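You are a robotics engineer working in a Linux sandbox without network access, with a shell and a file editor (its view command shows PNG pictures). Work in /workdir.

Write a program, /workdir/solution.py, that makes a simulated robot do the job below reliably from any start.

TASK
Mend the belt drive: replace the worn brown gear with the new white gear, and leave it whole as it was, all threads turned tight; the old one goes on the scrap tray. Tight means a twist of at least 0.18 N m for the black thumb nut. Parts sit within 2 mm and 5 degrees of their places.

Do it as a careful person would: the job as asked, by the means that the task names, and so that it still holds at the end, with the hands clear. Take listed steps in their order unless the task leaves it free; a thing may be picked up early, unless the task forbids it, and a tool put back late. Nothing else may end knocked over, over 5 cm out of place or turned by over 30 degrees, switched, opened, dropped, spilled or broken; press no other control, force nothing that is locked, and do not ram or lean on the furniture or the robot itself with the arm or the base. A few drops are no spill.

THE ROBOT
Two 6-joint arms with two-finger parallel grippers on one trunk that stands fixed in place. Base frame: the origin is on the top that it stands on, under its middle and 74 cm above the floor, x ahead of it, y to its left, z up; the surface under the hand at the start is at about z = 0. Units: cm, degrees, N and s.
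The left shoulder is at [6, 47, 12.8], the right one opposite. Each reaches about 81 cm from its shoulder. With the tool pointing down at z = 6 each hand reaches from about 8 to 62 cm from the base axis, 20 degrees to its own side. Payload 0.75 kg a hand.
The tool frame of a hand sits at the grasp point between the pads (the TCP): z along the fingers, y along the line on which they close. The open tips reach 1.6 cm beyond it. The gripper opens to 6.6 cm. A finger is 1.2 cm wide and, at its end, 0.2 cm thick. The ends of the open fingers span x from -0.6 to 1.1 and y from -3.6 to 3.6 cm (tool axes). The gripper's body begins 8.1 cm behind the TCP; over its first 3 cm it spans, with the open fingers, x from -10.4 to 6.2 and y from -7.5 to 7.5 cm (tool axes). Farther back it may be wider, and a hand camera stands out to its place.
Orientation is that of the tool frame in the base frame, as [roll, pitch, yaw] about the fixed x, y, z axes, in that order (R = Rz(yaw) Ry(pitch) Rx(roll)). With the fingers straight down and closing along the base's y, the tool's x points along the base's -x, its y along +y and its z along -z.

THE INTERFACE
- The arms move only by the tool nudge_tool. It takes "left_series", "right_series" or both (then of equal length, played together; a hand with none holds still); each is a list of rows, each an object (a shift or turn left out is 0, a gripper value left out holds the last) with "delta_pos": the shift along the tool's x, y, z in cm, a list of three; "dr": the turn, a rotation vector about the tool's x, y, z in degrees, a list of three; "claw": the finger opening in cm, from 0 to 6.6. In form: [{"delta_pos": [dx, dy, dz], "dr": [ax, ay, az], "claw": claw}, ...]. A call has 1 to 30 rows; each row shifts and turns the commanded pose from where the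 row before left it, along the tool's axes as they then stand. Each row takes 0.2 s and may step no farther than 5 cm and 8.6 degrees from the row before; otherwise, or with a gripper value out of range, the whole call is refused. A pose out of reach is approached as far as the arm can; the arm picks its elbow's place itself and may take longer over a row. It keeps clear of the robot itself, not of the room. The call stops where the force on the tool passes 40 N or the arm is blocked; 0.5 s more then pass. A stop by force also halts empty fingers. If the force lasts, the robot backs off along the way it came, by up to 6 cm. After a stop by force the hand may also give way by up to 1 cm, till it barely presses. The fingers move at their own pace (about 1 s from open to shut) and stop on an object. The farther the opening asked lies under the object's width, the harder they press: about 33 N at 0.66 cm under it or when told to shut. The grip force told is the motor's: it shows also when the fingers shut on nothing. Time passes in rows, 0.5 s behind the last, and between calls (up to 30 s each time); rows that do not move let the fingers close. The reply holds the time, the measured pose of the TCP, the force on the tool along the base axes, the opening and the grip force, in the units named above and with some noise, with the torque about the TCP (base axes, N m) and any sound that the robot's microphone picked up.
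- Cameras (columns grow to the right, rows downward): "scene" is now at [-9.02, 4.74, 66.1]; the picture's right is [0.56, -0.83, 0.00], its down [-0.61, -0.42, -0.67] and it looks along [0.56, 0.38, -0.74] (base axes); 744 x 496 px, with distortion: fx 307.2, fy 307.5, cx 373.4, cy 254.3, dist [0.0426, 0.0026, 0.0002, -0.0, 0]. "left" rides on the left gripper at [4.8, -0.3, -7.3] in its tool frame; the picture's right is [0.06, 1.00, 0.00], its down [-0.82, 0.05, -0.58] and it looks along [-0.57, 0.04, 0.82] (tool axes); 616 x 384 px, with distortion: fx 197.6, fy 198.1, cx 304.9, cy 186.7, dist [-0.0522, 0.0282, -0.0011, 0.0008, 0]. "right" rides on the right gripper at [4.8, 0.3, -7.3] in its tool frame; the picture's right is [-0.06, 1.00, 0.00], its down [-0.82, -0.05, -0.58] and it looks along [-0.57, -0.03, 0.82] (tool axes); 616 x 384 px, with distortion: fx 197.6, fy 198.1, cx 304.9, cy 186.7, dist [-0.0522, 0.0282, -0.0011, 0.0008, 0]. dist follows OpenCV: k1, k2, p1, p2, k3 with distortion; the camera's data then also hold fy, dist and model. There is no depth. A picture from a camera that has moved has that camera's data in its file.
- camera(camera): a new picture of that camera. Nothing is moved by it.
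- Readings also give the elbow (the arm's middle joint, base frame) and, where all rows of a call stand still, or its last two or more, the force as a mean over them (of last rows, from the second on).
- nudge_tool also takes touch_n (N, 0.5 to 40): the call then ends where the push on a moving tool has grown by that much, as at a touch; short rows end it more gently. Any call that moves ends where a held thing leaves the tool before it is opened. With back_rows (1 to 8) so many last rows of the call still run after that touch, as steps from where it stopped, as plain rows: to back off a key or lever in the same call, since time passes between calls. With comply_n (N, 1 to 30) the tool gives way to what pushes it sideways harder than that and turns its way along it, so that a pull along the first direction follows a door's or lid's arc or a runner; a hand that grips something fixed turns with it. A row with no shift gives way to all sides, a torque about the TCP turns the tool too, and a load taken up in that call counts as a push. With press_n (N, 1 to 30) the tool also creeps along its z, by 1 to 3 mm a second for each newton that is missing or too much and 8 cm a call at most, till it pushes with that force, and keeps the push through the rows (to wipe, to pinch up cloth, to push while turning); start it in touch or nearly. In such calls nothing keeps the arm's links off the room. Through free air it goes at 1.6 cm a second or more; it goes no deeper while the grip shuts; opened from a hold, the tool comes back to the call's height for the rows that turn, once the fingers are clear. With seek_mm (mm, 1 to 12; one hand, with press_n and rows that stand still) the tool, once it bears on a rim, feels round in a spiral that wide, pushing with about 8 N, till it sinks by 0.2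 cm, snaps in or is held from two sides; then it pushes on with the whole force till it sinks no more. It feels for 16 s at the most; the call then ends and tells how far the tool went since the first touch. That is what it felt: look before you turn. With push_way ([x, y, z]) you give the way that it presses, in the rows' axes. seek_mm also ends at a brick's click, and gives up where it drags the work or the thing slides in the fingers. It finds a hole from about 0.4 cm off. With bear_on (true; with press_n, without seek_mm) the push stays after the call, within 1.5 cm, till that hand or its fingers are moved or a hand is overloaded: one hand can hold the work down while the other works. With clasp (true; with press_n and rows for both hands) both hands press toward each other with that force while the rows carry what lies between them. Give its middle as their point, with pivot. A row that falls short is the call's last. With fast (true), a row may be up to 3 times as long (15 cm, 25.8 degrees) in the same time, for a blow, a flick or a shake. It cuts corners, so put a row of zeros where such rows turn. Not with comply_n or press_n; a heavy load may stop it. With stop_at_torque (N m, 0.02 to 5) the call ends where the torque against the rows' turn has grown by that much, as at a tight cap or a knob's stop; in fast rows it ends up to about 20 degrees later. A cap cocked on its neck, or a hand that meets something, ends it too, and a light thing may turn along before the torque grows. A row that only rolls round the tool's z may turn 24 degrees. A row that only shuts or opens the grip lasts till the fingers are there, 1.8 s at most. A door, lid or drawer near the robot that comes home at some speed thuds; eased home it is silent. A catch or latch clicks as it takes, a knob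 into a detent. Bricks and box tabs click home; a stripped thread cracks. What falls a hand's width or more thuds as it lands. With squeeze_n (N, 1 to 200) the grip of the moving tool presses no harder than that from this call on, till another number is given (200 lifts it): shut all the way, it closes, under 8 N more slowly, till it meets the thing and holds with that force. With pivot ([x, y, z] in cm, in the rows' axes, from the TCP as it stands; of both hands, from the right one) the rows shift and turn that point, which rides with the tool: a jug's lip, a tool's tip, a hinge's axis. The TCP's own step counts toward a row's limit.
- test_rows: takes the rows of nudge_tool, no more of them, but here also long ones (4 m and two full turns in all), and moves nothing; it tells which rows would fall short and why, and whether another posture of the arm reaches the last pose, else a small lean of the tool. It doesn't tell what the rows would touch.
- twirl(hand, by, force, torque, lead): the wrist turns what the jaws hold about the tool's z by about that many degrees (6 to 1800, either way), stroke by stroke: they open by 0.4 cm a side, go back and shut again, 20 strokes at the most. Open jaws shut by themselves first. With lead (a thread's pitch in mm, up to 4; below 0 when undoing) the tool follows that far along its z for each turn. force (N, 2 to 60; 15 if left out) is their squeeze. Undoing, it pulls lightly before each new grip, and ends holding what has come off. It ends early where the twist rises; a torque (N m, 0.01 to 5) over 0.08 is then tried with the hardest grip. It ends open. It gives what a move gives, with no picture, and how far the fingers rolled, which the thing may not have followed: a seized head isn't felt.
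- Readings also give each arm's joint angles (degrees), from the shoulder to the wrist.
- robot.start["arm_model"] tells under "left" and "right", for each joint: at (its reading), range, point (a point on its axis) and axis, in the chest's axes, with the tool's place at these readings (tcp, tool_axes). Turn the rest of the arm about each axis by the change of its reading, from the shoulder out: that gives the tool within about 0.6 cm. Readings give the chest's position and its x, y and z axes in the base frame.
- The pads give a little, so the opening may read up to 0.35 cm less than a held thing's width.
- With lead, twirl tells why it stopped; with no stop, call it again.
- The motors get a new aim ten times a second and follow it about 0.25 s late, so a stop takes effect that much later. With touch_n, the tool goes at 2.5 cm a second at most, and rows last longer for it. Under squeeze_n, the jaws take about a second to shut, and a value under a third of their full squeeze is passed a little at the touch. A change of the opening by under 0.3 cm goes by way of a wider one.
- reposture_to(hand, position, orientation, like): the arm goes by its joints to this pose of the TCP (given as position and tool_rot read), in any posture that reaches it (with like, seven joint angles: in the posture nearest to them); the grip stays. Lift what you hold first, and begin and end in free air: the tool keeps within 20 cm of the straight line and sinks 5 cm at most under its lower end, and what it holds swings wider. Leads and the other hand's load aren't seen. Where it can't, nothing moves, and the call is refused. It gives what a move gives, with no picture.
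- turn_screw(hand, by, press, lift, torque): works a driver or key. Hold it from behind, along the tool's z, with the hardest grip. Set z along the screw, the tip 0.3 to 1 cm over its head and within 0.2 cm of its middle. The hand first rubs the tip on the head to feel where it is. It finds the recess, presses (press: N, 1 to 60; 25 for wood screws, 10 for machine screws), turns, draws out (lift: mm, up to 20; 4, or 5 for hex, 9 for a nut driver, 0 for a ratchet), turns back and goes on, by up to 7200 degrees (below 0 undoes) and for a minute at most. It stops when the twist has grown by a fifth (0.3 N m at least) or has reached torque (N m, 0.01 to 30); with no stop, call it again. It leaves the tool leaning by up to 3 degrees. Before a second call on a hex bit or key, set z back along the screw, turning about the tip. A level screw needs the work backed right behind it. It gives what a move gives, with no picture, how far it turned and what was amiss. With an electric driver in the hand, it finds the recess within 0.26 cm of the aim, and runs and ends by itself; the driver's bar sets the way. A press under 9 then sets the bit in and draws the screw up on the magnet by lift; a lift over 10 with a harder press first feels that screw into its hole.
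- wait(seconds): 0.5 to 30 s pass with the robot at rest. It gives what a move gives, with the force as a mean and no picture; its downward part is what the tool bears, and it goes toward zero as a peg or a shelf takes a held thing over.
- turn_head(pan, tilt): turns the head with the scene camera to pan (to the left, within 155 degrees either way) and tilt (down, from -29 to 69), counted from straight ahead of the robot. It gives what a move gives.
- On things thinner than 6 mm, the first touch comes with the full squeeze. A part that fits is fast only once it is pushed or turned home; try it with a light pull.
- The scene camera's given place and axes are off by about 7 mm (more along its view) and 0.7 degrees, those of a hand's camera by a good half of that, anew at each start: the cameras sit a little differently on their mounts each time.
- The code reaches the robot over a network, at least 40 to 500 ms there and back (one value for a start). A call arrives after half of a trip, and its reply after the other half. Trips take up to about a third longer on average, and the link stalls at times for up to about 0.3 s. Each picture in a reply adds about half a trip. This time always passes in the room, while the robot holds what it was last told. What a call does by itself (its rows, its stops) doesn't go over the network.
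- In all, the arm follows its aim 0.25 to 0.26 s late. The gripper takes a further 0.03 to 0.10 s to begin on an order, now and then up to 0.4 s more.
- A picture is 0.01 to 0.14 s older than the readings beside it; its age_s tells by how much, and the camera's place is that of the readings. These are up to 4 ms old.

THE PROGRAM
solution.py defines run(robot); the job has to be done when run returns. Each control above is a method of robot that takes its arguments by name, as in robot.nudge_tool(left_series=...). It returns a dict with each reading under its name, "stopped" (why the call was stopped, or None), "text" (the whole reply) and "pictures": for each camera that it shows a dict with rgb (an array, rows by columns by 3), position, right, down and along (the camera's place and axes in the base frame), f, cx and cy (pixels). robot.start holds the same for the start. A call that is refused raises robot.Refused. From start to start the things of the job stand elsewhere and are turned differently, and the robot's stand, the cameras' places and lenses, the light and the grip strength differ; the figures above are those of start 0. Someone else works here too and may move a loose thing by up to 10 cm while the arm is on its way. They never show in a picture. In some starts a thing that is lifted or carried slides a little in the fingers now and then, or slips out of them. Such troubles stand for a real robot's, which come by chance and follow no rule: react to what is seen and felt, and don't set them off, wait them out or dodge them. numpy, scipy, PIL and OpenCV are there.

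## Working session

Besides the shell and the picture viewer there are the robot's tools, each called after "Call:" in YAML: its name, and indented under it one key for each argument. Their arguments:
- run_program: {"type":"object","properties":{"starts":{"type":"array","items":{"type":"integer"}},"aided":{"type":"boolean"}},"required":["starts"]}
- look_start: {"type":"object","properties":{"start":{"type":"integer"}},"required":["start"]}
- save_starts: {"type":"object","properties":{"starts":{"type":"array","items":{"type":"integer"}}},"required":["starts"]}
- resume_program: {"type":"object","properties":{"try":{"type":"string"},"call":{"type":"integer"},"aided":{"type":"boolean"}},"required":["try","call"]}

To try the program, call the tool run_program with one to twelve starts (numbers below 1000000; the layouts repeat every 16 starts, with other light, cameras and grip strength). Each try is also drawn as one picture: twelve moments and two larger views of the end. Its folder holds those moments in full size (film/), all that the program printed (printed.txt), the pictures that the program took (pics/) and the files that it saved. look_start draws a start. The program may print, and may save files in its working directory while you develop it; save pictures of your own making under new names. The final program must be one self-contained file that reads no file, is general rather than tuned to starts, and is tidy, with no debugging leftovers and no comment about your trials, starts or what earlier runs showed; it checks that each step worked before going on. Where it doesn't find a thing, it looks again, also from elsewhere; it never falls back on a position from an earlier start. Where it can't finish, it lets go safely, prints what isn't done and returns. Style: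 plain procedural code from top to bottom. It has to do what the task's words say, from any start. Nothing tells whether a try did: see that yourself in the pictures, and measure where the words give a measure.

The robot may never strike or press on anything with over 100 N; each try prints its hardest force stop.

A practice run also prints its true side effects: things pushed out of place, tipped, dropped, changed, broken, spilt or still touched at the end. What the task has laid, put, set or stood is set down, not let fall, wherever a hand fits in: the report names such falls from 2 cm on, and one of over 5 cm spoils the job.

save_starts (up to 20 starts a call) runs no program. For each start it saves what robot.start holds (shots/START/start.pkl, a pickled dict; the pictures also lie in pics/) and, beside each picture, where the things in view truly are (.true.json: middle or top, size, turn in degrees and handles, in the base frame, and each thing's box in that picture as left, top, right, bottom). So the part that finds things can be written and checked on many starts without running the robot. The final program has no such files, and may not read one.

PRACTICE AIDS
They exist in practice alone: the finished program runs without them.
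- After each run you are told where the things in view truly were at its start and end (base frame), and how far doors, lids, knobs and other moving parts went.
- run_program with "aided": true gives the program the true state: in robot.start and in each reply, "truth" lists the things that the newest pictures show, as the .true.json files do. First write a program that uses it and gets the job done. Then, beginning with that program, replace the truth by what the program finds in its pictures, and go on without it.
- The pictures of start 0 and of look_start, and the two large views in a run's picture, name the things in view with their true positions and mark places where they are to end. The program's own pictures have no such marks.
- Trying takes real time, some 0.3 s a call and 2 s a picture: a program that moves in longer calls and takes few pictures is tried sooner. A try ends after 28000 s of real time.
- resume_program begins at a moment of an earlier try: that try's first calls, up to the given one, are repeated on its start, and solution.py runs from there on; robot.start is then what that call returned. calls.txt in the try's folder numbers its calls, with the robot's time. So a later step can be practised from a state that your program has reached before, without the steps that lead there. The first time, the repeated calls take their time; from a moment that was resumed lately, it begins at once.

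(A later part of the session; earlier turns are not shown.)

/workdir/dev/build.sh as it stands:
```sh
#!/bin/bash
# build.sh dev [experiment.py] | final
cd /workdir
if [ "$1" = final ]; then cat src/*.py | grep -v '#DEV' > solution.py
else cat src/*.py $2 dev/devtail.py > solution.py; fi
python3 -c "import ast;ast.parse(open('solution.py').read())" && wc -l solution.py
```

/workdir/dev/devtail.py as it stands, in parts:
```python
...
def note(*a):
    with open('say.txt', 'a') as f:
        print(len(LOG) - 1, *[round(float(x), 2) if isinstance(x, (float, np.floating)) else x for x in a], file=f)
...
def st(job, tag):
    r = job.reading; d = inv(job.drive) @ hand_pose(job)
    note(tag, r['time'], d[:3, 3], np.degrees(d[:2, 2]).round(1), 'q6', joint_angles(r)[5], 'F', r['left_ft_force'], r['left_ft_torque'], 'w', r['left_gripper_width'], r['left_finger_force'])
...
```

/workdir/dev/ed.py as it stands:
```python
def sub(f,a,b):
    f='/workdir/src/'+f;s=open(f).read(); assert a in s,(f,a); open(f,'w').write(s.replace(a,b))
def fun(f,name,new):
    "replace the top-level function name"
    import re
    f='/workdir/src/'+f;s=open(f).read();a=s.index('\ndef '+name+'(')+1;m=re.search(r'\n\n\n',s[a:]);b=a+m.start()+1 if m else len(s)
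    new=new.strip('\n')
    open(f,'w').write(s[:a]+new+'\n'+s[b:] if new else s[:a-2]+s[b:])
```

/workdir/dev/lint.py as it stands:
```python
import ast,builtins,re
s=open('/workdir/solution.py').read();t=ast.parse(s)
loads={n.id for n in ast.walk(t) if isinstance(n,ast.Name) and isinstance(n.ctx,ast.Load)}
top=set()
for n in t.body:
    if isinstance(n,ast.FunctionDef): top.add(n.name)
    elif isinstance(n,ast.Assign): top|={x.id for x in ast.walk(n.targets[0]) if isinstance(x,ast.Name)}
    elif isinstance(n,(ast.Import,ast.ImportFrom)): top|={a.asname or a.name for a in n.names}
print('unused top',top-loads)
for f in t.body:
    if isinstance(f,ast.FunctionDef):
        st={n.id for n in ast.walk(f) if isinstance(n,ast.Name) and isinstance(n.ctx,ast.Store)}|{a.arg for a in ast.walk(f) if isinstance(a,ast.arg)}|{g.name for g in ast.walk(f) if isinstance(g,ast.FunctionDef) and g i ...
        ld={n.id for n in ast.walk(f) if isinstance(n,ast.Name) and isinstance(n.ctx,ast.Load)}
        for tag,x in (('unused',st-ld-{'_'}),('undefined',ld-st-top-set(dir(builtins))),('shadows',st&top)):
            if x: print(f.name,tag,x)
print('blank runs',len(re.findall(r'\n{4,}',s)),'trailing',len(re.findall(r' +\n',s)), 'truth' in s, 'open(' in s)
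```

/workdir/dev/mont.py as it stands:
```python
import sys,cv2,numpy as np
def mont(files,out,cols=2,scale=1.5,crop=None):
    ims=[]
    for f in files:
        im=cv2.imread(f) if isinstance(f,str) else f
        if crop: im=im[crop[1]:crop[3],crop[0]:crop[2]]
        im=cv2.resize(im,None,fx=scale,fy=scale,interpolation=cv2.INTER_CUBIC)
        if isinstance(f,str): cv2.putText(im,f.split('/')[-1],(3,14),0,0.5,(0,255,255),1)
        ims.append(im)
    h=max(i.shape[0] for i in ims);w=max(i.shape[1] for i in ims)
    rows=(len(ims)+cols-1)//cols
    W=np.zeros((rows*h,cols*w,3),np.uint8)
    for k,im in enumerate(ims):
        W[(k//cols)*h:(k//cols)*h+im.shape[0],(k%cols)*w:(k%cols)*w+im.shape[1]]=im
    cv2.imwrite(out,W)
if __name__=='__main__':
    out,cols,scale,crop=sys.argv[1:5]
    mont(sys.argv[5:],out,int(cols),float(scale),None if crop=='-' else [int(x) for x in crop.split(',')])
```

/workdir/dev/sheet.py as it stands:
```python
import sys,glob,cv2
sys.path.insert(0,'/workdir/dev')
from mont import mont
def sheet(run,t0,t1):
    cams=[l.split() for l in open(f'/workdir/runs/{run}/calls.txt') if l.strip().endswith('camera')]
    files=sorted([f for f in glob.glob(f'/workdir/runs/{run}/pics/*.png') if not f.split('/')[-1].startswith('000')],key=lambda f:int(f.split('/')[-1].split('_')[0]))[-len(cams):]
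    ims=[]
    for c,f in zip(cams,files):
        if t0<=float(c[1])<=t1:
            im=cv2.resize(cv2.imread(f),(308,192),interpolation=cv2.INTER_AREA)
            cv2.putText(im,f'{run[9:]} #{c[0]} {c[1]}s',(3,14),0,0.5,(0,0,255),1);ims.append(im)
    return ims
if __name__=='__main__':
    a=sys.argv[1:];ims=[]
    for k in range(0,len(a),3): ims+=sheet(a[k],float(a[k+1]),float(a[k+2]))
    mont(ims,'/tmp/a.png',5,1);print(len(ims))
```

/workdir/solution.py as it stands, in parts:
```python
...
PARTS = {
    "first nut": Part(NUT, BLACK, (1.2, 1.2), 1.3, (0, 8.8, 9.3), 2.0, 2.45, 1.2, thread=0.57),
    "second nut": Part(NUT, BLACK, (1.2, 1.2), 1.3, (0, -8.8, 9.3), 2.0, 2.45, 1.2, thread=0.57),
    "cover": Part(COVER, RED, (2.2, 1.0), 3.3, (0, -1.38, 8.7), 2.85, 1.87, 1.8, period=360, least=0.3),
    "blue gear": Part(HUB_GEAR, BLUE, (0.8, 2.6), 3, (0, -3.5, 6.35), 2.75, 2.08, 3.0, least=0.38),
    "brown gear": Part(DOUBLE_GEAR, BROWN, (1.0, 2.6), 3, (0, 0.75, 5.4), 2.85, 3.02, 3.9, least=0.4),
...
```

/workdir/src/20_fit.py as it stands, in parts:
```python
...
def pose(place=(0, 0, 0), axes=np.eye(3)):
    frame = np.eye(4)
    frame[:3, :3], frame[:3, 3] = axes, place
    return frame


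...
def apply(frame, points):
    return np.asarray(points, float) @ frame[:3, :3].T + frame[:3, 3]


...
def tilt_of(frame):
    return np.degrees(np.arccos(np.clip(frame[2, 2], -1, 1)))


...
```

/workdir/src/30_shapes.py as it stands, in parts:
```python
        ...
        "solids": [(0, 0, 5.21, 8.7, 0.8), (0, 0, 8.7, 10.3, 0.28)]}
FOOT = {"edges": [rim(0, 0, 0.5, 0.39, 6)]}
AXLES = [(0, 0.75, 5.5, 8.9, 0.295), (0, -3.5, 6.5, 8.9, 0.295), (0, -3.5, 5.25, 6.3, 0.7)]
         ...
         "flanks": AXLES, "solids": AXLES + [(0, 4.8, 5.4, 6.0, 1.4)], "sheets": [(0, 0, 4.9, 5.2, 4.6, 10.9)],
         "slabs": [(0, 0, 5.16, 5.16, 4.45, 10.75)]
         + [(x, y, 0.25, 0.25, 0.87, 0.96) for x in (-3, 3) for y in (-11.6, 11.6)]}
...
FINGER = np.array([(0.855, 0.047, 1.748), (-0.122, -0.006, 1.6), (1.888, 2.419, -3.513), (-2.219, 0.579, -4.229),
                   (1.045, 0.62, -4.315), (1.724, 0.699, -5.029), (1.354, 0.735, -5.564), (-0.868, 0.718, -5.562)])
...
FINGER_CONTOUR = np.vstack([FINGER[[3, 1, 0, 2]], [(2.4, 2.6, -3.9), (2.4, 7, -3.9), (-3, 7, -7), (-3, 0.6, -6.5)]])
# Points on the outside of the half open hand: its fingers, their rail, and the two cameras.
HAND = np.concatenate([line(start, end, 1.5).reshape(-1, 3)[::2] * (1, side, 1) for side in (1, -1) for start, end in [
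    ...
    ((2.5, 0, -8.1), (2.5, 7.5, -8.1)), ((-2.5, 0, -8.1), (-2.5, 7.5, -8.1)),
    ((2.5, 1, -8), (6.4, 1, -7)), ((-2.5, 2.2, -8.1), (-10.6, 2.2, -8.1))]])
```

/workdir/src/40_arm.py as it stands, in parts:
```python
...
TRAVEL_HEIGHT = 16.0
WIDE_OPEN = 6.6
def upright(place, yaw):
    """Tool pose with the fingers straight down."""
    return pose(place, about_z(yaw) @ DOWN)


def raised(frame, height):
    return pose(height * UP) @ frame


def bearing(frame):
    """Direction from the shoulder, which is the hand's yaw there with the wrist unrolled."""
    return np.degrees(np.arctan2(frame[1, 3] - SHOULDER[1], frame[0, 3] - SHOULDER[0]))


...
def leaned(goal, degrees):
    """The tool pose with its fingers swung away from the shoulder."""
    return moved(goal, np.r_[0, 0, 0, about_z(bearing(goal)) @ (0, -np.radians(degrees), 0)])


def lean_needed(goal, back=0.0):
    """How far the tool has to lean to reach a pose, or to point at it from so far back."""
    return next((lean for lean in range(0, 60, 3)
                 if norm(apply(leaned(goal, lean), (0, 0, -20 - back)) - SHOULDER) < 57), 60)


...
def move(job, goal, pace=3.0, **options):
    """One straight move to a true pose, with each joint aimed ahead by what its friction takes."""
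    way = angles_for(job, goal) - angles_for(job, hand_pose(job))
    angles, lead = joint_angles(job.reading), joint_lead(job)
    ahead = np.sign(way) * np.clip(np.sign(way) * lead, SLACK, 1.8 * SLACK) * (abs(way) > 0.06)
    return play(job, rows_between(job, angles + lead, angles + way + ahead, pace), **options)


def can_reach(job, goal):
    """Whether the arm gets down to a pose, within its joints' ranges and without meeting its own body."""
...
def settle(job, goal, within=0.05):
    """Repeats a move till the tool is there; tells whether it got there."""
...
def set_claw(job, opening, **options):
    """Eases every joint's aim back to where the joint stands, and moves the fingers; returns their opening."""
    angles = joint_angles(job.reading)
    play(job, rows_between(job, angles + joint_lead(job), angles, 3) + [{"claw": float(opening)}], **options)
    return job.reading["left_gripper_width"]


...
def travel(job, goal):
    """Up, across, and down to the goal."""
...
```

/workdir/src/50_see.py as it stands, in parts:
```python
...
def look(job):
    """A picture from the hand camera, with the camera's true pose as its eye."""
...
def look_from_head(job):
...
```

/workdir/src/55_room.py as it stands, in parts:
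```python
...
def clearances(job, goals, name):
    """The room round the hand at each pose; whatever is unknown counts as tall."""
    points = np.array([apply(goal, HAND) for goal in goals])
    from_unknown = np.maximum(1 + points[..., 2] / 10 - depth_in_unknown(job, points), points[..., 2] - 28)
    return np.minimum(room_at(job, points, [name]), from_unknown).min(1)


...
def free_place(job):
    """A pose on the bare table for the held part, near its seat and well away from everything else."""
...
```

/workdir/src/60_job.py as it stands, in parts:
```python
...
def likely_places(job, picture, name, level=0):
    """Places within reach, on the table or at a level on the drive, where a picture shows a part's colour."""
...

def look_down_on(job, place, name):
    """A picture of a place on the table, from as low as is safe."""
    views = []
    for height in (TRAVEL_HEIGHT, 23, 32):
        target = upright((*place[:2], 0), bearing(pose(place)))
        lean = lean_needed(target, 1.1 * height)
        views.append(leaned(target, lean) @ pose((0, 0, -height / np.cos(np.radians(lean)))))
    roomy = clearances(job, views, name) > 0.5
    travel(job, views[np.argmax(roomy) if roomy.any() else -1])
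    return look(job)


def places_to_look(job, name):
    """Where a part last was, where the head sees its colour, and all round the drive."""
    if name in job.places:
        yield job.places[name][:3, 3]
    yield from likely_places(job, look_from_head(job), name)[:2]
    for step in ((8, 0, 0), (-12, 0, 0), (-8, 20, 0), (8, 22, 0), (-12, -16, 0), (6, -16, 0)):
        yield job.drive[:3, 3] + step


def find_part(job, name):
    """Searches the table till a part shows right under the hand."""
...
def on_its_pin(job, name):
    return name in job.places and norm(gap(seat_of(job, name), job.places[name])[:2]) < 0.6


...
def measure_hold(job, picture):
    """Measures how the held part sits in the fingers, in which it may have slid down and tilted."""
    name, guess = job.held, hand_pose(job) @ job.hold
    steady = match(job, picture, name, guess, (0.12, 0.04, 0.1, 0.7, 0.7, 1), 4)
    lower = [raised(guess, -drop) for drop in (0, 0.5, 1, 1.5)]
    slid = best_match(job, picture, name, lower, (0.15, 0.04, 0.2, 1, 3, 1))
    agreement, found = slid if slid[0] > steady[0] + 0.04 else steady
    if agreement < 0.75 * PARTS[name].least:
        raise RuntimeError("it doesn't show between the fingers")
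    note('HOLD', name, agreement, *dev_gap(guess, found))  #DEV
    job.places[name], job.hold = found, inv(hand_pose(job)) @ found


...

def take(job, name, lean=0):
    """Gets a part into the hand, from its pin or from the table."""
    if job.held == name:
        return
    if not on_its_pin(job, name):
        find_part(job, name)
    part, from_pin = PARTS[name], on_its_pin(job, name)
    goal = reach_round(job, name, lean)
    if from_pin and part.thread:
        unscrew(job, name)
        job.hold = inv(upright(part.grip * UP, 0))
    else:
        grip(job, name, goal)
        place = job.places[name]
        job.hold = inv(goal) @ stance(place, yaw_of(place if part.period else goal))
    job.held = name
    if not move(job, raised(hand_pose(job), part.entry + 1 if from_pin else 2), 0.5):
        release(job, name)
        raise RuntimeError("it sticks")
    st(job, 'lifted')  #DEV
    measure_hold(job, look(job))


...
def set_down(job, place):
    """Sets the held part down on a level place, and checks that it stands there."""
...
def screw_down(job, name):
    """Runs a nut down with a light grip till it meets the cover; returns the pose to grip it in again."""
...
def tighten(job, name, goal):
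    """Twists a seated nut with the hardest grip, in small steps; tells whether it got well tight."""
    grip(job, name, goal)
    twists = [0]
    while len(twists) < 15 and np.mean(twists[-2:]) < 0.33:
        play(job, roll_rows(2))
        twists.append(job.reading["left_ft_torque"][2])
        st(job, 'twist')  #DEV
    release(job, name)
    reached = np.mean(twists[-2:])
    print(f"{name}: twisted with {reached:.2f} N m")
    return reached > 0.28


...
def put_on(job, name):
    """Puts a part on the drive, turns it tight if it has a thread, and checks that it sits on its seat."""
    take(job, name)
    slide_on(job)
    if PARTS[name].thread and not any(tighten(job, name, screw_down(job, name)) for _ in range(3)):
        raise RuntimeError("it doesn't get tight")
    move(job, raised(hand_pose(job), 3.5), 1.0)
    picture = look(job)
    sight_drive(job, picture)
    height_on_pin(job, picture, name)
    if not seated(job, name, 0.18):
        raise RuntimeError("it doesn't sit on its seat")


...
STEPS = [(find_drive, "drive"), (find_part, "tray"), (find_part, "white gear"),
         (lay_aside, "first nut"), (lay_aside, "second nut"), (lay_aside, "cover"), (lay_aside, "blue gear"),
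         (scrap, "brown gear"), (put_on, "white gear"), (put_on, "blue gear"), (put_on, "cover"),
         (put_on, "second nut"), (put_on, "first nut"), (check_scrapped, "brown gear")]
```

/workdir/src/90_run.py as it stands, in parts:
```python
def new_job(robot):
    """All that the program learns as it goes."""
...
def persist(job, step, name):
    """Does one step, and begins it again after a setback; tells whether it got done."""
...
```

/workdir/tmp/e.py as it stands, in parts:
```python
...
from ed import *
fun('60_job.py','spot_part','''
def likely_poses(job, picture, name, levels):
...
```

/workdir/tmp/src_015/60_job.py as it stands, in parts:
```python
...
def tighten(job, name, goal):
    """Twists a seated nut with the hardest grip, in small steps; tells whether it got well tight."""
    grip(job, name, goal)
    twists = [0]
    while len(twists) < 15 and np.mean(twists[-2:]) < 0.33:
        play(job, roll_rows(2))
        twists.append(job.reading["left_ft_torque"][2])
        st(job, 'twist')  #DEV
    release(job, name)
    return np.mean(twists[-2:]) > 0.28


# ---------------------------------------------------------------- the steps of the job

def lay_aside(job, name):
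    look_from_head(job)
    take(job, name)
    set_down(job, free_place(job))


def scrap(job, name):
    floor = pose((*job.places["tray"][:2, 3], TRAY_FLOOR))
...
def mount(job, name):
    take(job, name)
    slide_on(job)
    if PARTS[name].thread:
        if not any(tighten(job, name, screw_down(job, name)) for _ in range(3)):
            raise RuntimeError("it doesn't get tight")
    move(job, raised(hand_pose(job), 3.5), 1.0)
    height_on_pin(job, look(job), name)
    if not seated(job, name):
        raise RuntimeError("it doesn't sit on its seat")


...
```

```bash
cd /workdir && python3 - <<'E'
import sys; sys.path.insert(0,'/workdir/dev')
from ed import *
sub('60_job.py','lower, (0.15, 0.04, 0.2, 1, 3, 1))','lower, (0.2, 0.08, 0.2, 3, 3, 4), 8)')
sub('60_job.py','may have slid down and tilted','may have slid down and turned')
sub('60_job.py','in small steps; tells whether it got well tight.','in small steps; returns the twist that it reached.')
sub('60_job.py','''    reached = np.mean(twists[-2:])
    print(f"{name}: twisted with {reached:.2f} N m")
    return reached > 0.28
''','''    return np.mean(twists[-2:])


def fasten(job, name):
    """Turns a nut tight. The wrist's friction shows in the reading, so that has to be well over 0.18 N m."""
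    for enough in (0.32, 0.3, 0.28):
        twist = tighten(job, name, screw_down(job, name))
        if twist > enough:
            print(f"{name}: turned tight with {twist:.2f} N m")
            return
    raise RuntimeError("it doesn't get tight")
''')
sub('60_job.py','''    if PARTS[name].thread and not any(tighten(job, name, screw_down(job, name)) for _ in range(3)):
        raise RuntimeError("it doesn't get tight")
''','''    if PARTS[name].thread:
        fasten(job, name)
''')
E
dev/build.sh final && python3 dev/lint.py && awk 'length>120' solution.py; python3 -c "import solution"
```

```text
1196 solution.py
unused top {'run'}
persist undefined {'setback'}
blank runs 0 trailing 0 False False
```

Call:
run_program:
  starts: [124,125,126,127,128,129,130,131,132,133,134,135]
  aided: false

```text
start 124: the program ran to its end; ended at 948 s after 618 calls; force stops 0; side effects: none; picture: runs/018_start124/film.png
truly, at the start (base frame, cm): white gear middle [32.2, 35.8, 1.5], turned -99.0 degrees; blue gear middle [29.5, 13.5, 7.5], turned -90.0 degrees; gear cover middle [29.5, 17.0, 10.1], turned -90.0 degrees; black thumb nut middle [29.5, 25.8, 10.0], turned -90.0 degrees; black thumb nut middle [29.5, 8.2, 10.0], turned -90.0 degrees; worn brown gear middle [29.5, 17.8, 6.9], turned -90.0 degrees; scrap tray top [31.5, -10.0, 0.4], turned -93.0 degrees; green sensor middle [26.5, -29.5, 2.8], turned -90.0 degrees; sensor stand middle [26.5, -29.5, 0.9], turned -90.0 degrees; feeder leaflet middle [57.4, -64.0, 13.3], turned -90.0 degrees; blue pusher middle [5.0, -34.0, 2.5], turned -98.0 degrees
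truly, at the end (base frame, cm): white gear middle [29.5, 17.8, 6.9], turned -74.0 degrees; blue gear middle [29.5, 13.5, 7.5], turned -89.0 degrees; gear cover middle [29.5, 17.0, 10.1], turned -90.0 degrees; black thumb nut middle [29.5, 25.8, 10.0], turned 145.0 degrees; black thumb nut middle [29.5, 8.2, 10.0], turned -137.0 degrees; worn brown gear middle [31.5, -10.1, 1.9], turned -104.0 degrees; scrap tray top [31.5, -10.0, 0.4], turned -93.0 degrees; scrap tray middle [31.5, -10.0, 1.1], turned -93.0 degrees; green sensor middle [26.5, -29.5, 2.8], turned -90.0 degrees; orange bridge middle [11.0, -18.0, 1.1], turned -86.0 degrees; drive leaflet middle [55.6, 6.6, 13.3], turned -97.0 degrees; sensor stand middle [26.5, -29.5, 0.9], turned -90.0 degrees; feeder leaflet middle [57.4, -64.0, 13.3], turned -90.0 degrees; blue pusher middle [5.0, -34.0, 2.5], turned -98.0 degrees
second nut: turned tight with 0.34 N m
first nut: turned tight with 0.34 N m
The belt drive is mended.

start 125: the program ran to its end; ended at 589 s after 430 calls; force stops 0; side effects: none; picture: runs/018_start125/film.png
truly, at the start (base frame, cm): white gear middle [43.6, 27.8, 1.5], turned 17.0 degrees; blue gear middle [34.5, 23.5, 7.5], turned -90.0 degrees; gear cover middle [34.5, 27.0, 10.1], turned -90.0 degrees; black thumb nut middle [34.5, 35.8, 10.0], turned -90.0 degrees; black thumb nut middle [34.5, 18.2, 10.0], turned -90.0 degrees; worn brown gear middle [34.5, 27.8, 6.9], turned -90.0 degrees; scrap tray top [36.5, 0.0, 0.4], turned -93.0 degrees; drive leaflet middle [61.5, 24.2, 13.3], turned -86.0 degrees; green sensor middle [31.5, -19.5, 2.8], turned -90.0 degrees; feeder leaflet middle [62.4, -54.0, 13.3], turned -90.0 degrees; sensor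 stand middle [31.5, -19.5, 0.9], turned -90.0 degrees
truly, at the end (base frame, cm): white gear middle [38.8, 21.3, 1.5], turned 13.0 degrees; blue gear middle [22.4, 8.0, 1.1], turned -157.0 degrees; gear cover middle [11.4, 18.5, 1.4], turned -90.0 degrees; black thumb nut middle [34.2, 47.3, 0.8], turned -148.0 degrees; black thumb nut middle [22.4, 18.3, 0.8], turned 174.0 degrees; worn brown gear middle [36.5, -0.1, 1.9], turned -113.0 degrees; scrap tray top [36.5, 0.0, 0.4], turned -93.0 degrees; scrap tray middle [36.5, 0.0, 1.1], turned -93.0 degrees; drive leaflet middle [61.5, 24.2, 13.3], turned -86.0 degrees; green sensor middle [31.5, -19.5, 2.8], turned -90.0 degrees; orange bridge middle [16.0, -8.0, 1.1], turned -86.0 degrees; sensor stand middle [31.5, -19.5, 0.9], turned -90.0 degrees; feeder leaflet middle [62.4, -54.0, 13.3], turned -90.0 degrees; blue pusher middle [10.0, -24.0, 2.5], turned -98.0 degrees
white gear: it isn't where it was
white gear: it is nowhere to be seen
white gear: it is nowhere to be seen
white gear: it is nowhere to be seen
white gear: it is nowhere to be seen
Not done: put on (white gear), put on (blue gear), put on (cover), put on (second nut), put on (first nut), check scrapped (brown gear)

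start 126: the program ran to its end; ended at 940 s after 636 calls; force stops 0; side effects: none; picture: runs/018_start126/film.png
truly, at the start (base frame, cm): white gear middle [12.9, 35.2, 1.5], turned -71.0 degrees; blue gear middle [34.5, 23.5, 7.5], turned -90.0 degrees; gear cover middle [34.5, 27.0, 10.1], turned -90.0 degrees; black thumb nut middle [34.5, 35.8, 10.0], turned -90.0 degrees; black thumb nut middle [34.5, 18.2, 10.0], turned -90.0 degrees; worn brown gear middle [34.5, 27.8, 6.9], turned -90.0 degrees; scrap tray top [36.5, 0.0, 0.4], turned -93.0 degrees; drive leaflet middle [55.4, 39.3, 13.3], turned -103.0 degrees; green sensor middle [31.5, -19.5, 2.8], turned -90.0 degrees; feeder leaflet middle [62.4, -54.0, 13.3], turned -90.0 degrees; sensor stand middle [31.5, -19.5, 0.9], turned -90.0 degrees; scrap tray middle [36.5, 0.0, 1.1], turned -93.0 degrees
truly, at the end (base frame, cm): white gear middle [34.5, 27.7, 6.9], turned -11.0 degrees; blue gear middle [34.5, 23.5, 7.5], turned -90.0 degrees; gear cover middle [34.4, 27.1, 10.1], turned -90.0 degrees; black thumb nut middle [34.5, 35.8, 10.0], turned 170.0 degrees; black thumb nut middle [34.5, 18.2, 10.0], turned 172.0 degrees; worn brown gear middle [36.5, -0.2, 1.9], turned -112.0 degrees; scrap tray top [36.5, 0.0, 0.4], turned -93.0 degrees; scrap tray middle [36.5, 0.0, 1.1], turned -93.0 degrees; green sensor middle [31.5, -19.5, 2.8], turned -90.0 degrees; orange bridge middle [16.0, -8.0, 1.1], turned -86.0 degrees; sensor stand middle [31.5, -19.5, 0.9], turned -90.0 degrees; feeder leaflet middle [62.4, -54.0, 13.3], turned -90.0 degrees; blue pusher middle [10.0, -24.0, 2.5], turned -98.0 degrees; drive leaflet middle [55.4, 39.3, 13.3], turned -103.0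 degrees
second nut: turned tight with 0.34 N m
first nut: turned tight with 0.33 N m
The belt drive is mended.

start 127: the program ran to its end; ended at 833 s after 632 calls; force stops 0; side effects: none; picture: runs/018_start127/film.png
truly, at the start (base frame, cm): white gear middle [34.8, 48.8, 1.5], turned 65.0 degrees; blue gear middle [34.5, 18.5, 7.5], turned -90.0 degrees; gear cover middle [34.5, 22.0, 10.1], turned -90.0 degrees; black thumb nut middle [34.5, 30.8, 10.0], turned -90.0 degrees; black thumb nut middle [34.5, 13.2, 10.0], turned -90.0 degrees; worn brown gear middle [34.5, 22.8, 6.9], turned -90.0 degrees; scrap tray top [36.5, -5.0, 0.4], turned -93.0 degrees; green sensor middle [31.5, -24.5, 2.8], turned -90.0 degrees; sensor stand middle [31.5, -24.5, 0.9], turned -90.0 degrees; blue pusher middle [10.0, -29.0, 2.5], turned -98.0 degrees; drive leaflet middle [58.5, 25.2, 13.3], turned -83.0 degrees; feeder leaflet middle [62.4, -59.0, 13.3], turned -90.0 degrees
truly, at the end (base frame, cm): white gear middle [34.5, 22.7, 6.9], turned 62.0 degrees; blue gear middle [34.5, 18.5, 7.5], turned -90.0 degrees; gear cover middle [34.5, 22.0, 10.1], turned -90.0 degrees; black thumb nut middle [34.5, 30.8, 10.0], turned 114.0 degrees; black thumb nut middle [34.5, 13.2, 10.0], turned -152.0 degrees; worn brown gear middle [36.7, -5.1, 1.9], turned -109.0 degrees; scrap tray top [36.5, -5.0, 0.4], turned -93.0 degrees; scrap tray middle [36.5, -5.0, 1.1], turned -93.0 degrees; green sensor middle [31.5, -24.5, 2.8], turned -90.0 degrees; orange bridge middle [16.0, -13.0, 1.1], turned -86.0 degrees; sensor stand middle [31.5, -24.5, 0.9], turned -90.0 degrees; drive leaflet middle [58.5, 25.2, 13.3], turned -83.0 degrees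; blue pusher middle [10.0, -29.0, 2.5], turned -98.0 degrees; feeder leaflet middle [62.4, -59.0, 13.3], turned -90.0 degrees
second nut: turned tight with 0.34 N m
first nut: turned tight with 0.35 N m
The belt drive is mended.

start 128: the program ran to its end; ended at 837 s after 613 calls; force stops 0; side effects: none; picture: runs/018_start128/film.png
truly, at the start (base frame, cm): white gear middle [37.6, 30.7, 1.5], turned -112.0 degrees; blue gear middle [29.5, 23.5, 7.5], turned -90.0 degrees; gear cover middle [29.5, 27.0, 10.1], turned -90.0 degrees; black thumb nut middle [29.5, 35.8, 10.0], turned -90.0 degrees; black thumb nut middle [29.5, 18.2, 10.0], turned -90.0 degrees; worn brown gear middle [29.5, 27.8, 6.9], turned -90.0 degrees; scrap tray top [31.5, 0.0, 0.4], turned -93.0 degrees; drive leaflet middle [56.4, 27.8, 13.3], turned -86.0 degrees; feeder leaflet middle [57.4, -54.0, 13.3], turned -90.0 degrees; green sensor middle [26.5, -19.5, 2.8], turned -90.0 degrees; sensor stand middle [26.5, -19.5, 0.9], turned -90.0 degrees
truly, at the end (base frame, cm): white gear middle [29.4, 27.8, 6.9], turned 61.0 degrees; blue gear middle [29.5, 23.5, 7.5], turned -86.0 degrees; gear cover middle [29.5, 27.0, 10.1], turned -90.0 degrees; black thumb nut middle [29.5, 35.8, 10.0], turned -170.0 degrees; black thumb nut middle [29.5, 18.2, 10.0], turned -150.0 degrees; worn brown gear middle [32.0, -0.2, 1.9], turned -151.0 degrees; scrap tray top [31.5, 0.0, 0.4], turned -93.0 degrees; scrap tray middle [31.5, 0.0, 1.1], turned -93.0 degrees; green sensor middle [26.5, -19.5, 2.8], turned -90.0 degrees; sensor stand middle [26.5, -19.5, 0.9], turned -90.0 degrees; orange bridge middle [11.0, -8.0, 1.1], turned -86.0 degrees; feeder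 leaflet middle [57.4, -54.0, 13.3], turned -90.0 degrees; drive leaflet middle [56.4, 27.8, 13.3], turned -86.0 degrees; blue pusher middle [5.0, -24.0, 2.5], turned -98.0 degrees
second nut: turned tight with 0.37 N m
first nut: turned tight with 0.36 N m
The belt drive is mended.

start 129: the program ran to its end; ended at 906 s after 668 calls; force stops 0; side effects: none; picture: runs/018_start129/film.png
truly, at the start (base frame, cm): white gear middle [25.7, 40.2, 1.5], turned -163.0 degrees; blue gear middle [39.5, 23.5, 7.5], turned -90.0 degrees; gear cover middle [39.5, 27.0, 10.1], turned -90.0 degrees; black thumb nut middle [39.5, 35.8, 10.0], turned -90.0 degrees; black thumb nut middle [39.5, 18.2, 10.0], turned -90.0 degrees; worn brown gear middle [39.5, 27.8, 6.9], turned -90.0 degrees; scrap tray top [41.5, 0.0, 0.4], turned -93.0 degrees; drive leaflet middle [59.7, 30.7, 13.3], turned -103.0 degrees; green sensor middle [36.5, -19.5, 2.8], turned -90.0 degrees; blue pusher middle [15.0, -24.0, 2.5], turned -98.0 degrees; sensor stand middle [36.5, -19.5, 0.9], turned -90.0 degrees; feeder leaflet middle [67.4, -54.0, 13.3], turned -90.0 degrees
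truly, at the end (base frame, cm): white gear middle [39.5, 27.7, 6.9], turned -143.0 degrees; blue gear middle [39.5, 23.5, 7.5], turned -90.0 degrees; gear cover middle [39.4, 27.0, 10.1], turned -90.0 degrees; black thumb nut middle [39.5, 35.8, 10.0], turned 19.0 degrees; black thumb nut middle [39.5, 18.2, 10.0], turned -160.0 degrees; worn brown gear middle [41.5, 0.0, 1.9], turned -113.0 degrees; scrap tray top [41.5, 0.0, 0.4], turned -93.0 degrees; scrap tray middle [41.5, 0.0, 1.1], turned -93.0 degrees; green sensor middle [36.5, -19.5, 2.8], turned -90.0 degrees; orange bridge middle [21.0, -8.0, 1.1], turned -86.0 degrees; sensor stand middle [36.5, -19.5, 0.9], turned -90.0 degrees; drive leaflet middle [59.7, 30.7, 13.3], turned -103.0 degrees; blue pusher middle [15.0, -24.0, 2.5], turned -98.0 degrees; feeder leaflet middle [67.4, -54.0, 13.3], turned -90.0 degrees
second nut: turned tight with 0.36 N m
first nut: turned tight with 0.33 N m
The belt drive is mended.

start 130: the program ran to its end; ended at 809 s after 615 calls; force stops 0; side effects: none; picture: runs/018_start130/film.png
truly, at the start (base frame, cm): white gear middle [32.3, 42.9, 1.5], turned -108.0 degrees; blue gear middle [34.5, 18.5, 7.5], turned -90.0 degrees; gear cover middle [34.5, 22.0, 10.1], turned -90.0 degrees; black thumb nut middle [34.5, 30.8, 10.0], turned -90.0 degrees; black thumb nut middle [34.5, 13.2, 10.0], turned -90.0 degrees; worn brown gear middle [34.5, 22.8, 6.9], turned -90.0 degrees; scrap tray top [36.5, -5.0, 0.4], turned -93.0 degrees; drive leaflet middle [56.9, 29.1, 13.3], turned -101.0 degrees; green sensor middle [31.5, -24.5, 2.8], turned -90.0 degrees; sensor stand middle [31.5, -24.5, 0.9], turned -90.0 degrees; feeder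 leaflet middle [62.4, -59.0, 13.3], turned -90.0 degrees
truly, at the end (base frame, cm): white gear middle [34.5, 22.7, 6.9], turned -100.0 degrees; blue gear middle [34.5, 18.5, 7.5], turned -89.0 degrees; gear cover middle [34.5, 22.0, 10.1], turned -90.0 degrees; black thumb nut middle [34.5, 30.8, 10.0], turned 178.0 degrees; black thumb nut middle [34.5, 13.2, 10.0], turned 169.0 degrees; worn brown gear middle [36.1, -5.1, 1.9], turned -109.0 degrees; scrap tray top [36.5, -5.0, 0.4], turned -93.0 degrees; scrap tray middle [36.5, -5.0, 1.1], turned -93.0 degrees; green sensor middle [31.5, -24.5, 2.8], turned -90.0 degrees; orange bridge middle [16.0, -13.0, 1.1], turned -86.0 degrees; sensor stand middle [31.5, -24.5, 0.9], turned -90.0 degrees; drive leaflet middle [56.9, 29.1, 13.3], turned -101.0 degrees; blue pusher middle [10.0, -29.0, 2.5], turned -98.0 degrees; feeder leaflet middle [62.4, -59.0, 13.3], turned -90.0 degrees
second nut: turned tight with 0.34 N m
first nut: turned tight with 0.35 N m
The belt drive is mended.

start 131: the program ran to its end; ended at 1079 s after 678 calls; force stops 0; side effects: none; picture: runs/018_start131/film.png
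truly, at the start (base frame, cm): white gear middle [38.9, 37.0, 1.5], turned -161.0 degrees; blue gear middle [39.5, 13.5, 7.5], turned -90.0 degrees; gear cover middle [39.5, 17.0, 10.1], turned -90.0 degrees; black thumb nut middle [39.5, 25.8, 10.0], turned -90.0 degrees; black thumb nut middle [39.5, 8.2, 10.0], turned -90.0 degrees; worn brown gear middle [39.5, 17.8, 6.9], turned -90.0 degrees; scrap tray top [41.5, -10.0, 0.4], turned -93.0 degrees; green sensor middle [36.5, -29.5, 2.8], turned -90.0 degrees; blue pusher middle [15.0, -34.0, 2.5], turned -98.0 degrees; sensor stand middle [36.5, -29.5, 0.9], turned -90.0 degrees; orange bridge middle [21.0, -18.0, 1.1], turned -86.0 degrees
truly, at the end (base frame, cm): white gear middle [39.5, 17.7, 6.9], turned -140.0 degrees; blue gear middle [39.5, 13.5, 7.5], turned -90.0 degrees; gear cover middle [39.5, 16.9, 10.1], turned -90.0 degrees; black thumb nut middle [39.5, 25.8, 10.0], turned 178.0 degrees; black thumb nut middle [39.5, 8.2, 10.0], turned 166.0 degrees; worn brown gear middle [42.0, -10.2, 1.9], turned -107.0 degrees; scrap tray top [41.5, -10.0, 0.4], turned -93.0 degrees; scrap tray middle [41.5, -10.0, 1.1], turned -93.0 degrees; orange bridge middle [21.0, -18.0, 1.1], turned -86.0 degrees; drive leaflet middle [62.1, 8.4, 13.3], turned -88.0 degrees; green sensor middle [36.5, -29.5, 2.8], turned -90.0 degrees; sensor stand middle [36.5, -29.5, 0.9], turned -90.0 degrees; blue pusher middle [15.0, -34.0, 2.5], turned -98.0 degrees
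second nut: turned tight with 0.34 N m
first nut: turned tight with 0.35 N m
The belt drive is mended.

start 132: the program ran to its end; ended at 1170 s after 679 calls; force stops 0; side effects: none; picture: runs/018_start132/film.png
truly, at the start (base frame, cm): white gear middle [34.3, 38.9, 1.5], turned 117.0 degrees; blue gear middle [39.5, 18.5, 7.5], turned -90.0 degrees; gear cover middle [39.5, 22.0, 10.1], turned -90.0 degrees; black thumb nut middle [39.5, 30.8, 10.0], turned -90.0 degrees; black thumb nut middle [39.5, 13.2, 10.0], turned -90.0 degrees; worn brown gear middle [39.5, 22.8, 6.9], turned -90.0 degrees; scrap tray top [41.5, -5.0, 0.4], turned -93.0 degrees; green sensor middle [36.5, -24.5, 2.8], turned -90.0 degrees; blue pusher middle [15.0, -29.0, 2.5], turned -98.0 degrees; sensor stand middle [36.5, -24.5, 0.9], turned -90.0 degrees; drive leaflet middle [57.5, 27.8, 13.3], turned -91.0 degrees
truly, at the end (base frame, cm): white gear middle [39.5, 22.7, 6.9], turned 125.0 degrees; blue gear middle [39.5, 18.5, 7.5], turned -91.0 degrees; gear cover middle [39.5, 22.0, 10.1], turned -90.0 degrees; black thumb nut middle [39.5, 30.8, 10.0], turned 174.0 degrees; black thumb nut middle [39.5, 13.2, 10.0], turned 145.0 degrees; worn brown gear middle [41.2, -5.1, 1.9], turned -107.0 degrees; scrap tray top [41.5, -5.0, 0.4], turned -93.0 degrees; scrap tray middle [41.5, -5.0, 1.1], turned -93.0 degrees; orange bridge middle [21.0, -13.0, 1.1], turned -86.0 degrees; green sensor middle [36.5, -24.5, 2.8], turned -90.0 degrees; sensor stand middle [36.5, -24.5, 0.9], turned -90.0 degrees; drive leaflet middle [57.5, 27.8, 13.3], turned -91.0 degrees; blue pusher middle [15.0, -29.0, 2.5], turned -98.0 degrees
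second nut: turned tight with 0.33 N m
first nut: turned tight with 0.33 N m
The belt drive is mended.

start 133: the program ran to its end; ended at 798 s after 617 calls; force stops 0; side effects: none; picture: runs/018_start133/film.png
truly, at the start (base frame, cm): white gear middle [38.9, 21.6, 1.5], turned 97.0 degrees; blue gear middle [29.5, 23.5, 7.5], turned -90.0 degrees; gear cover middle [29.5, 27.0, 10.1], turned -90.0 degrees; black thumb nut middle [29.5, 35.8, 10.0], turned -90.0 degrees; black thumb nut middle [29.5, 18.2, 10.0], turned -90.0 degrees; worn brown gear middle [29.5, 27.8, 6.9], turned -90.0 degrees; scrap tray top [31.5, 0.0, 0.4], turned -93.0 degrees; feeder leaflet middle [57.4, -54.0, 13.3], turned -90.0 degrees; green sensor middle [26.5, -19.5, 2.8], turned -90.0 degrees; sensor stand middle [26.5, -19.5, 0.9], turned -90.0 degrees; drive leaflet middle [55.6, 18.2, 13.3], turned -95.0 degrees
truly, at the end (base frame, cm): white gear middle [29.5, 27.7, 6.9], turned -103.0 degrees; blue gear middle [29.5, 23.5, 7.5], turned -99.0 degrees; gear cover middle [29.5, 27.0, 10.1], turned -90.0 degrees; black thumb nut middle [29.5, 35.8, 10.0], turned -170.0 degrees; black thumb nut middle [29.5, 18.2, 10.0], turned 172.0 degrees; worn brown gear middle [31.5, 0.0, 1.9], turned -151.0 degrees; scrap tray top [31.5, 0.0, 0.4], turned -93.0 degrees; scrap tray middle [31.5, 0.0, 1.1], turned -93.0 degrees; green sensor middle [26.5, -19.5, 2.8], turned -90.0 degrees; sensor stand middle [26.5, -19.5, 0.9], turned -90.0 degrees; orange bridge middle [11.0, -8.0, 1.1], turned -86.0 degrees; drive leaflet middle [55.6, 18.2, 13.3], turned -95.0 degrees; feeder leaflet middle [57.4, -54.0, 13.3], turned -90.0 degrees; blue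 pusher middle [5.0, -24.0, 2.5], turned -98.0 degrees
second nut: turned tight with 0.34 N m
first nut: turned tight with 0.35 N m
The belt drive is mended.

start 134: the program ran to its end; ended at 919 s after 625 calls; force stops 0; side effects: none; picture: runs/018_start134/film.png
truly, at the start (base frame, cm): white gear middle [35.2, 33.2, 1.5], turned -158.0 degrees; blue gear middle [24.5, 18.5, 7.5], turned -90.0 degrees; gear cover middle [24.5, 22.0, 10.1], turned -90.0 degrees; black thumb nut middle [24.5, 30.8, 10.0], turned -90.0 degrees; black thumb nut middle [24.5, 13.2, 10.0], turned -90.0 degrees; worn brown gear middle [24.5, 22.8, 6.9], turned -90.0 degrees; scrap tray top [26.5, -5.0, 0.4], turned -93.0 degrees; feeder leaflet middle [52.4, -59.0, 13.3], turned -90.0 degrees; drive leaflet middle [51.3, 16.3, 13.3], turned -89.0 degrees; green sensor middle [21.5, -24.5, 2.8], turned -90.0 degrees; sensor stand middle [21.5, -24.5, 0.9], turned -90.0 degrees
truly, at the end (base frame, cm): white gear middle [24.5, 22.7, 6.9], turned -14.0 degrees; blue gear middle [24.5, 18.5, 7.5], turned -90.0 degrees; gear cover middle [24.5, 22.0, 10.1], turned -90.0 degrees; black thumb nut middle [24.5, 30.8, 10.0], turned -158.0 degrees; black thumb nut middle [24.5, 13.2, 10.0], turned 140.0 degrees; worn brown gear middle [26.7, -5.2, 1.9], turned -106.0 degrees; scrap tray top [26.5, -5.0, 0.4], turned -93.0 degrees; scrap tray middle [26.5, -5.0, 1.1], turned -93.0 degrees; green sensor middle [21.5, -24.5, 2.8], turned -90.0 degrees; sensor stand middle [21.5, -24.5, 0.9], turned -90.0 degrees; orange bridge middle [6.0, -13.0, 1.1], turned -86.0 degrees; drive leaflet middle [51.3, 16.3, 13.3], turned -89.0 degrees; feeder leaflet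 middle [52.4, -59.0, 13.3], turned -90.0 degrees; blue pusher middle [0.0, -29.0, 2.5], turned -98.0 degrees
second nut: it isn't where it was
second nut: turned tight with 0.35 N m
first nut: turned tight with 0.33 N m
The belt drive is mended.

start 135: the program ran to its end; ended at 915 s after 602 calls; force stops 0; side effects: none; picture: runs/018_start135/film.png
truly, at the start (base frame, cm): white gear middle [18.6, 32.9, 1.5], turned -29.0 degrees; blue gear middle [29.5, 23.5, 7.5], turned -90.0 degrees; gear cover middle [29.5, 27.0, 10.1], turned -90.0 degrees; black thumb nut middle [29.5, 35.8, 10.0], turned -90.0 degrees; black thumb nut middle [29.5, 18.2, 10.0], turned -90.0 degrees; worn brown gear middle [29.5, 27.8, 6.9], turned -90.0 degrees; scrap tray top [31.5, 0.0, 0.4], turned -93.0 degrees; drive leaflet middle [52.2, 24.4, 13.3], turned -89.0 degrees; feeder leaflet middle [57.4, -54.0, 13.3], turned -90.0 degrees; green sensor middle [26.5, -19.5, 2.8], turned -90.0 degrees; sensor stand middle [26.5, -19.5, 0.9], turned -90.0 degrees
truly, at the end (base frame, cm): white gear middle [29.5, 27.7, 6.9], turned 13.0 degrees; blue gear middle [29.5, 23.5, 7.5], turned -63.0 degrees; gear cover middle [29.5, 27.0, 10.1], turned -90.0 degrees; black thumb nut middle [29.5, 35.8, 10.0], turned -169.0 degrees; black thumb nut middle [29.5, 18.2, 10.0], turned -149.0 degrees; worn brown gear middle [31.8, -0.1, 1.9], turned -151.0 degrees; scrap tray top [31.5, 0.0, 0.4], turned -93.0 degrees; scrap tray middle [31.5, 0.0, 1.1], turned -93.0 degrees; green sensor middle [26.5, -19.5, 2.8], turned -90.0 degrees; sensor stand middle [26.5, -19.5, 0.9], turned -90.0 degrees; orange bridge middle [11.0, -8.0, 1.1], turned -86.0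 degrees; drive leaflet middle [52.2, 24.4, 13.3], turned -89.0 degrees; feeder leaflet middle [57.4, -54.0, 13.3], turned -90.0 degrees; blue pusher middle [5.0, -24.0, 2.5], turned -98.0 degrees
second nut: turned tight with 0.35 N m
first nut: turned tight with 0.38 N m
The belt drive is mended.
```

```bash
cd /workdir; cp solution.py tmp/final_018.py; rm -rf tmp/src_018; cp -r src tmp/src_018; python3 dev/sheet.py 018_start125 385 455
```

```text
13
```

View /tmp/a.png

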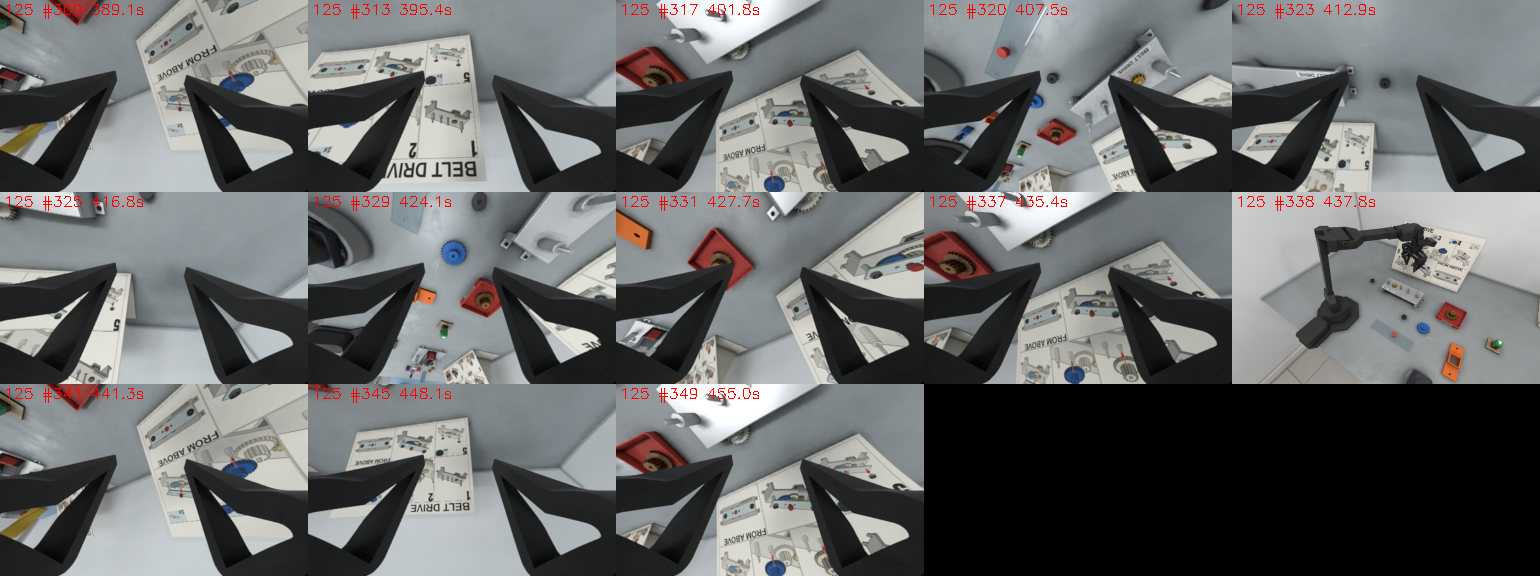

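```bash
cd /workdir
python3 - <<'E'
import sys; sys.path.insert(0,'/workdir/dev')
from ed import *
sub('30_shapes.py','FOOT = {','PLATE_EDGE = 4.45\nFOOT = {')
sub('30_shapes.py','(0, 0, 5.16, 5.16, 4.45, 10.75)','(0, 0, 5.16, 5.16, PLATE_EDGE, 10.75)')
sub('30_shapes.py','its fingers, their rail, and the two cameras.','its fingers, their rail, the two cameras and the wrist.')
sub('30_shapes.py','(-10.6, 2.2, -8.1))]])','(-10.6, 2.2, -8.1)), ((3, 2, -9), (3, 2, -23))]])')
fun('60_job.py','look_down_on','''
def under_plate(job, place):
    """Whether a place on the table is under the drive's plate, or too near it for the upright hand."""
    return (abs(apply(inv(job.drive), place)) < (PLATE_EDGE + 2, 10.5, 3)).all()


def facing_plate(job, place, out, height):
    """Tool pose beside a place, so far out from the drive's middle, with the camera looking under the plate."""
    x, y, _ = apply(inv(job.drive), place)
    return job.drive @ upright((np.copysign(out, x), y, height), 180 * (x > 0))


def look_down_on(job, place, name):
    """A picture of a place on the table, from as low as is safe."""
    views = [facing_plate(job, place, out, 8) for out in (11, 9, 7)] if under_plate(job, place) else []
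    for height in (TRAVEL_HEIGHT, 23, 32):
        target = upright((*place[:2], 0), bearing(pose(place)))
        lean = lean_needed(target, 1.1 * height)
        views.append(leaned(target, lean) @ pose((0, 0, -height / np.cos(np.radians(lean)))))
    roomy = (clearances(job, views, name) > 0.5) & [lean_needed(view) <= 3 for view in views]
    travel(job, views[np.argmax(roomy) if roomy.any() else -1])
    return look(job)
''')
fun('60_job.py','places_to_look','''
def places_to_look(job, name):
    """Where a part last was, where the head sees its colour, all round the drive, and under its plate."""
    if name in job.places:
        yield job.places[name][:3, 3]
    yield from likely_places(job, look_from_head(job), name)[:2]
    yield from job.drive[:3, 3] + [(8, 0, 0), (-12, 0, 0), (-8, 20, 0), (8, 22, 0), (-12, -16, 0), (6, -16, 0)]
    yield from apply(job.drive, [(4, -4, 0), (4, 4, 0), (-4, 4, 0), (-4, -4, 0)])
''')
sub('60_job.py','''def take(job, name, lean=0):''','''def pinch_pose(job, name, place):
    """Tool pose with the fingertips at the outer rim of a part, leaning as far as the plate over it demands."""
    height, radius = PARTS[name].patch
    out = abs(apply(inv(job.drive), place)[0]) + 0.45 * radius
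    lean = max(0, 20 + np.degrees(np.arctan2(PLATE_EDGE + 0.5 - out, 4.2)))
    swing = pose(axes=Rotation.from_euler("y", -lean, degrees=True).as_matrix())
    return facing_plate(job, place, out + 0.8, max(height - 0.8, 0.2)) @ swing @ pose(FINGER[0] * (-1, 0, -1))


def draw_out(job, name):
    """Pinches a part that lies under the drive's plate, and slides it outward over the table."""
    pinch, opening = pinch_pose(job, name, job.places[name][:3, 3]), min(2 * PARTS[name].patch[1] + 1.4, WIDE_OPEN)
    across = (inv(job.drive) @ pinch)[0, 3]
    clear = pose(job.drive[:3, 0] * np.copysign(max(PLATE_EDGE + 2.5 - abs(across), 2.5), across)) @ pinch
    note('draw_out', name, across, 180 - tilt_of(pinch), clearances(job, [clear], name))  #DEV
    if tilt_of(pinch) < 128 or clearances(job, [clear], name)[0] < 0 or not can_reach(job, clear):
        raise RuntimeError("the hand can't get at it under the drive")
    set_claw(job, opening)
    travel(job, raised(clear, 3))
    if all(move(job, raised(goal, 0.3), 1.0, touch_n=22) for goal in (clear, pinch)):
        settle(job, pinch, 0.1)
        set_claw(job, 0, squeeze_n=10)
        st(job, 'pinched')  #DEV
    move(job, raised(clear, 0.1), 0.5)
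    st(job, 'drawn')  #DEV
    set_claw(job, opening)
    move(job, raised(clear, 6), 1.0)


def find_in_the_open(job, name):
    """Finds a part on the table, and draws it out if it lies under the drive's plate."""
    for _ in range(4):
        find_part(job, name)
        if not under_plate(job, job.places[name][:3, 3]):
            return
        draw_out(job, name)
    raise RuntimeError("it stays under the drive")


def take(job, name, lean=0):''')
sub('60_job.py','''    if not on_its_pin(job, name):
        find_part(job, name)
''','''    if not on_its_pin(job, name):
        find_in_the_open(job, name)
''')
E
cat > dev/under.py <<'E'


def shove(job, name):
    "test set-up: the robot slides the part under the plate and forgets it"
    find_part(job, name); old = job.places[name]
    x, y, _ = apply(inv(job.drive), old[:3, 3])
    for depth in np.arange(DICE.uniform(1.5, 5), 6, 0.3):
        deep = pinch_pose(job, name, apply(job.drive, (np.copysign(depth, x), y, 0)))
        first = pose(job.drive[:3, 0] * np.copysign(abs(x) - depth, x)) @ deep
        if tilt_of(deep) > 130 and clearances(job, [first], name)[0] > -1 and can_reach(job, first): break
    opening = min(2 * PARTS[name].patch[1] + 1.4, WIDE_OPEN)
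    set_claw(job, opening); travel(job, raised(first, 3)); settle(job, first, 0.1); set_claw(job, 0, squeeze_n=10)
    move(job, raised(deep, 0.1), 0.5); set_claw(job, opening); move(job, raised(first, 0.3), 1); move(job, raised(first, 6))
    print('shoved', name, 'to', round(np.copysign(depth, x), 1), round(y, 1), 'lean', round(180 - tilt_of(deep)))


def fetch(job, name):
    take(job, name); set_down(job, free_place(job))


def beside(job, name):
    take(job, name); set_down(job, pose(apply(job.drive, (-8, DICE.uniform(-6, 6), 0))))


def experiment(robot):
    global DICE
    DICE = np.random.default_rng(int(robot.start['pictures']['scene']['rgb'].sum()))
    job = new_job(robot); name = 'white gear'
    for step in STEPS[:3]: persist(job, *step)
    x, y, _ = apply(inv(job.drive), job.places[name][:3, 3])
    if abs(x) > 11.5 or abs(y) > 7:
        if y > 17: name = 'first nut'
        persist(job, beside, name)
    persist(job, shove, name); t = job.reading['time']
    print(persist(job, fetch, name), round(job.reading['time'] - t), 's')
    persist(job, withdraw, 'hand')
E
dev/build.sh dev dev/under.py
```

```text
1356 solution.py
```

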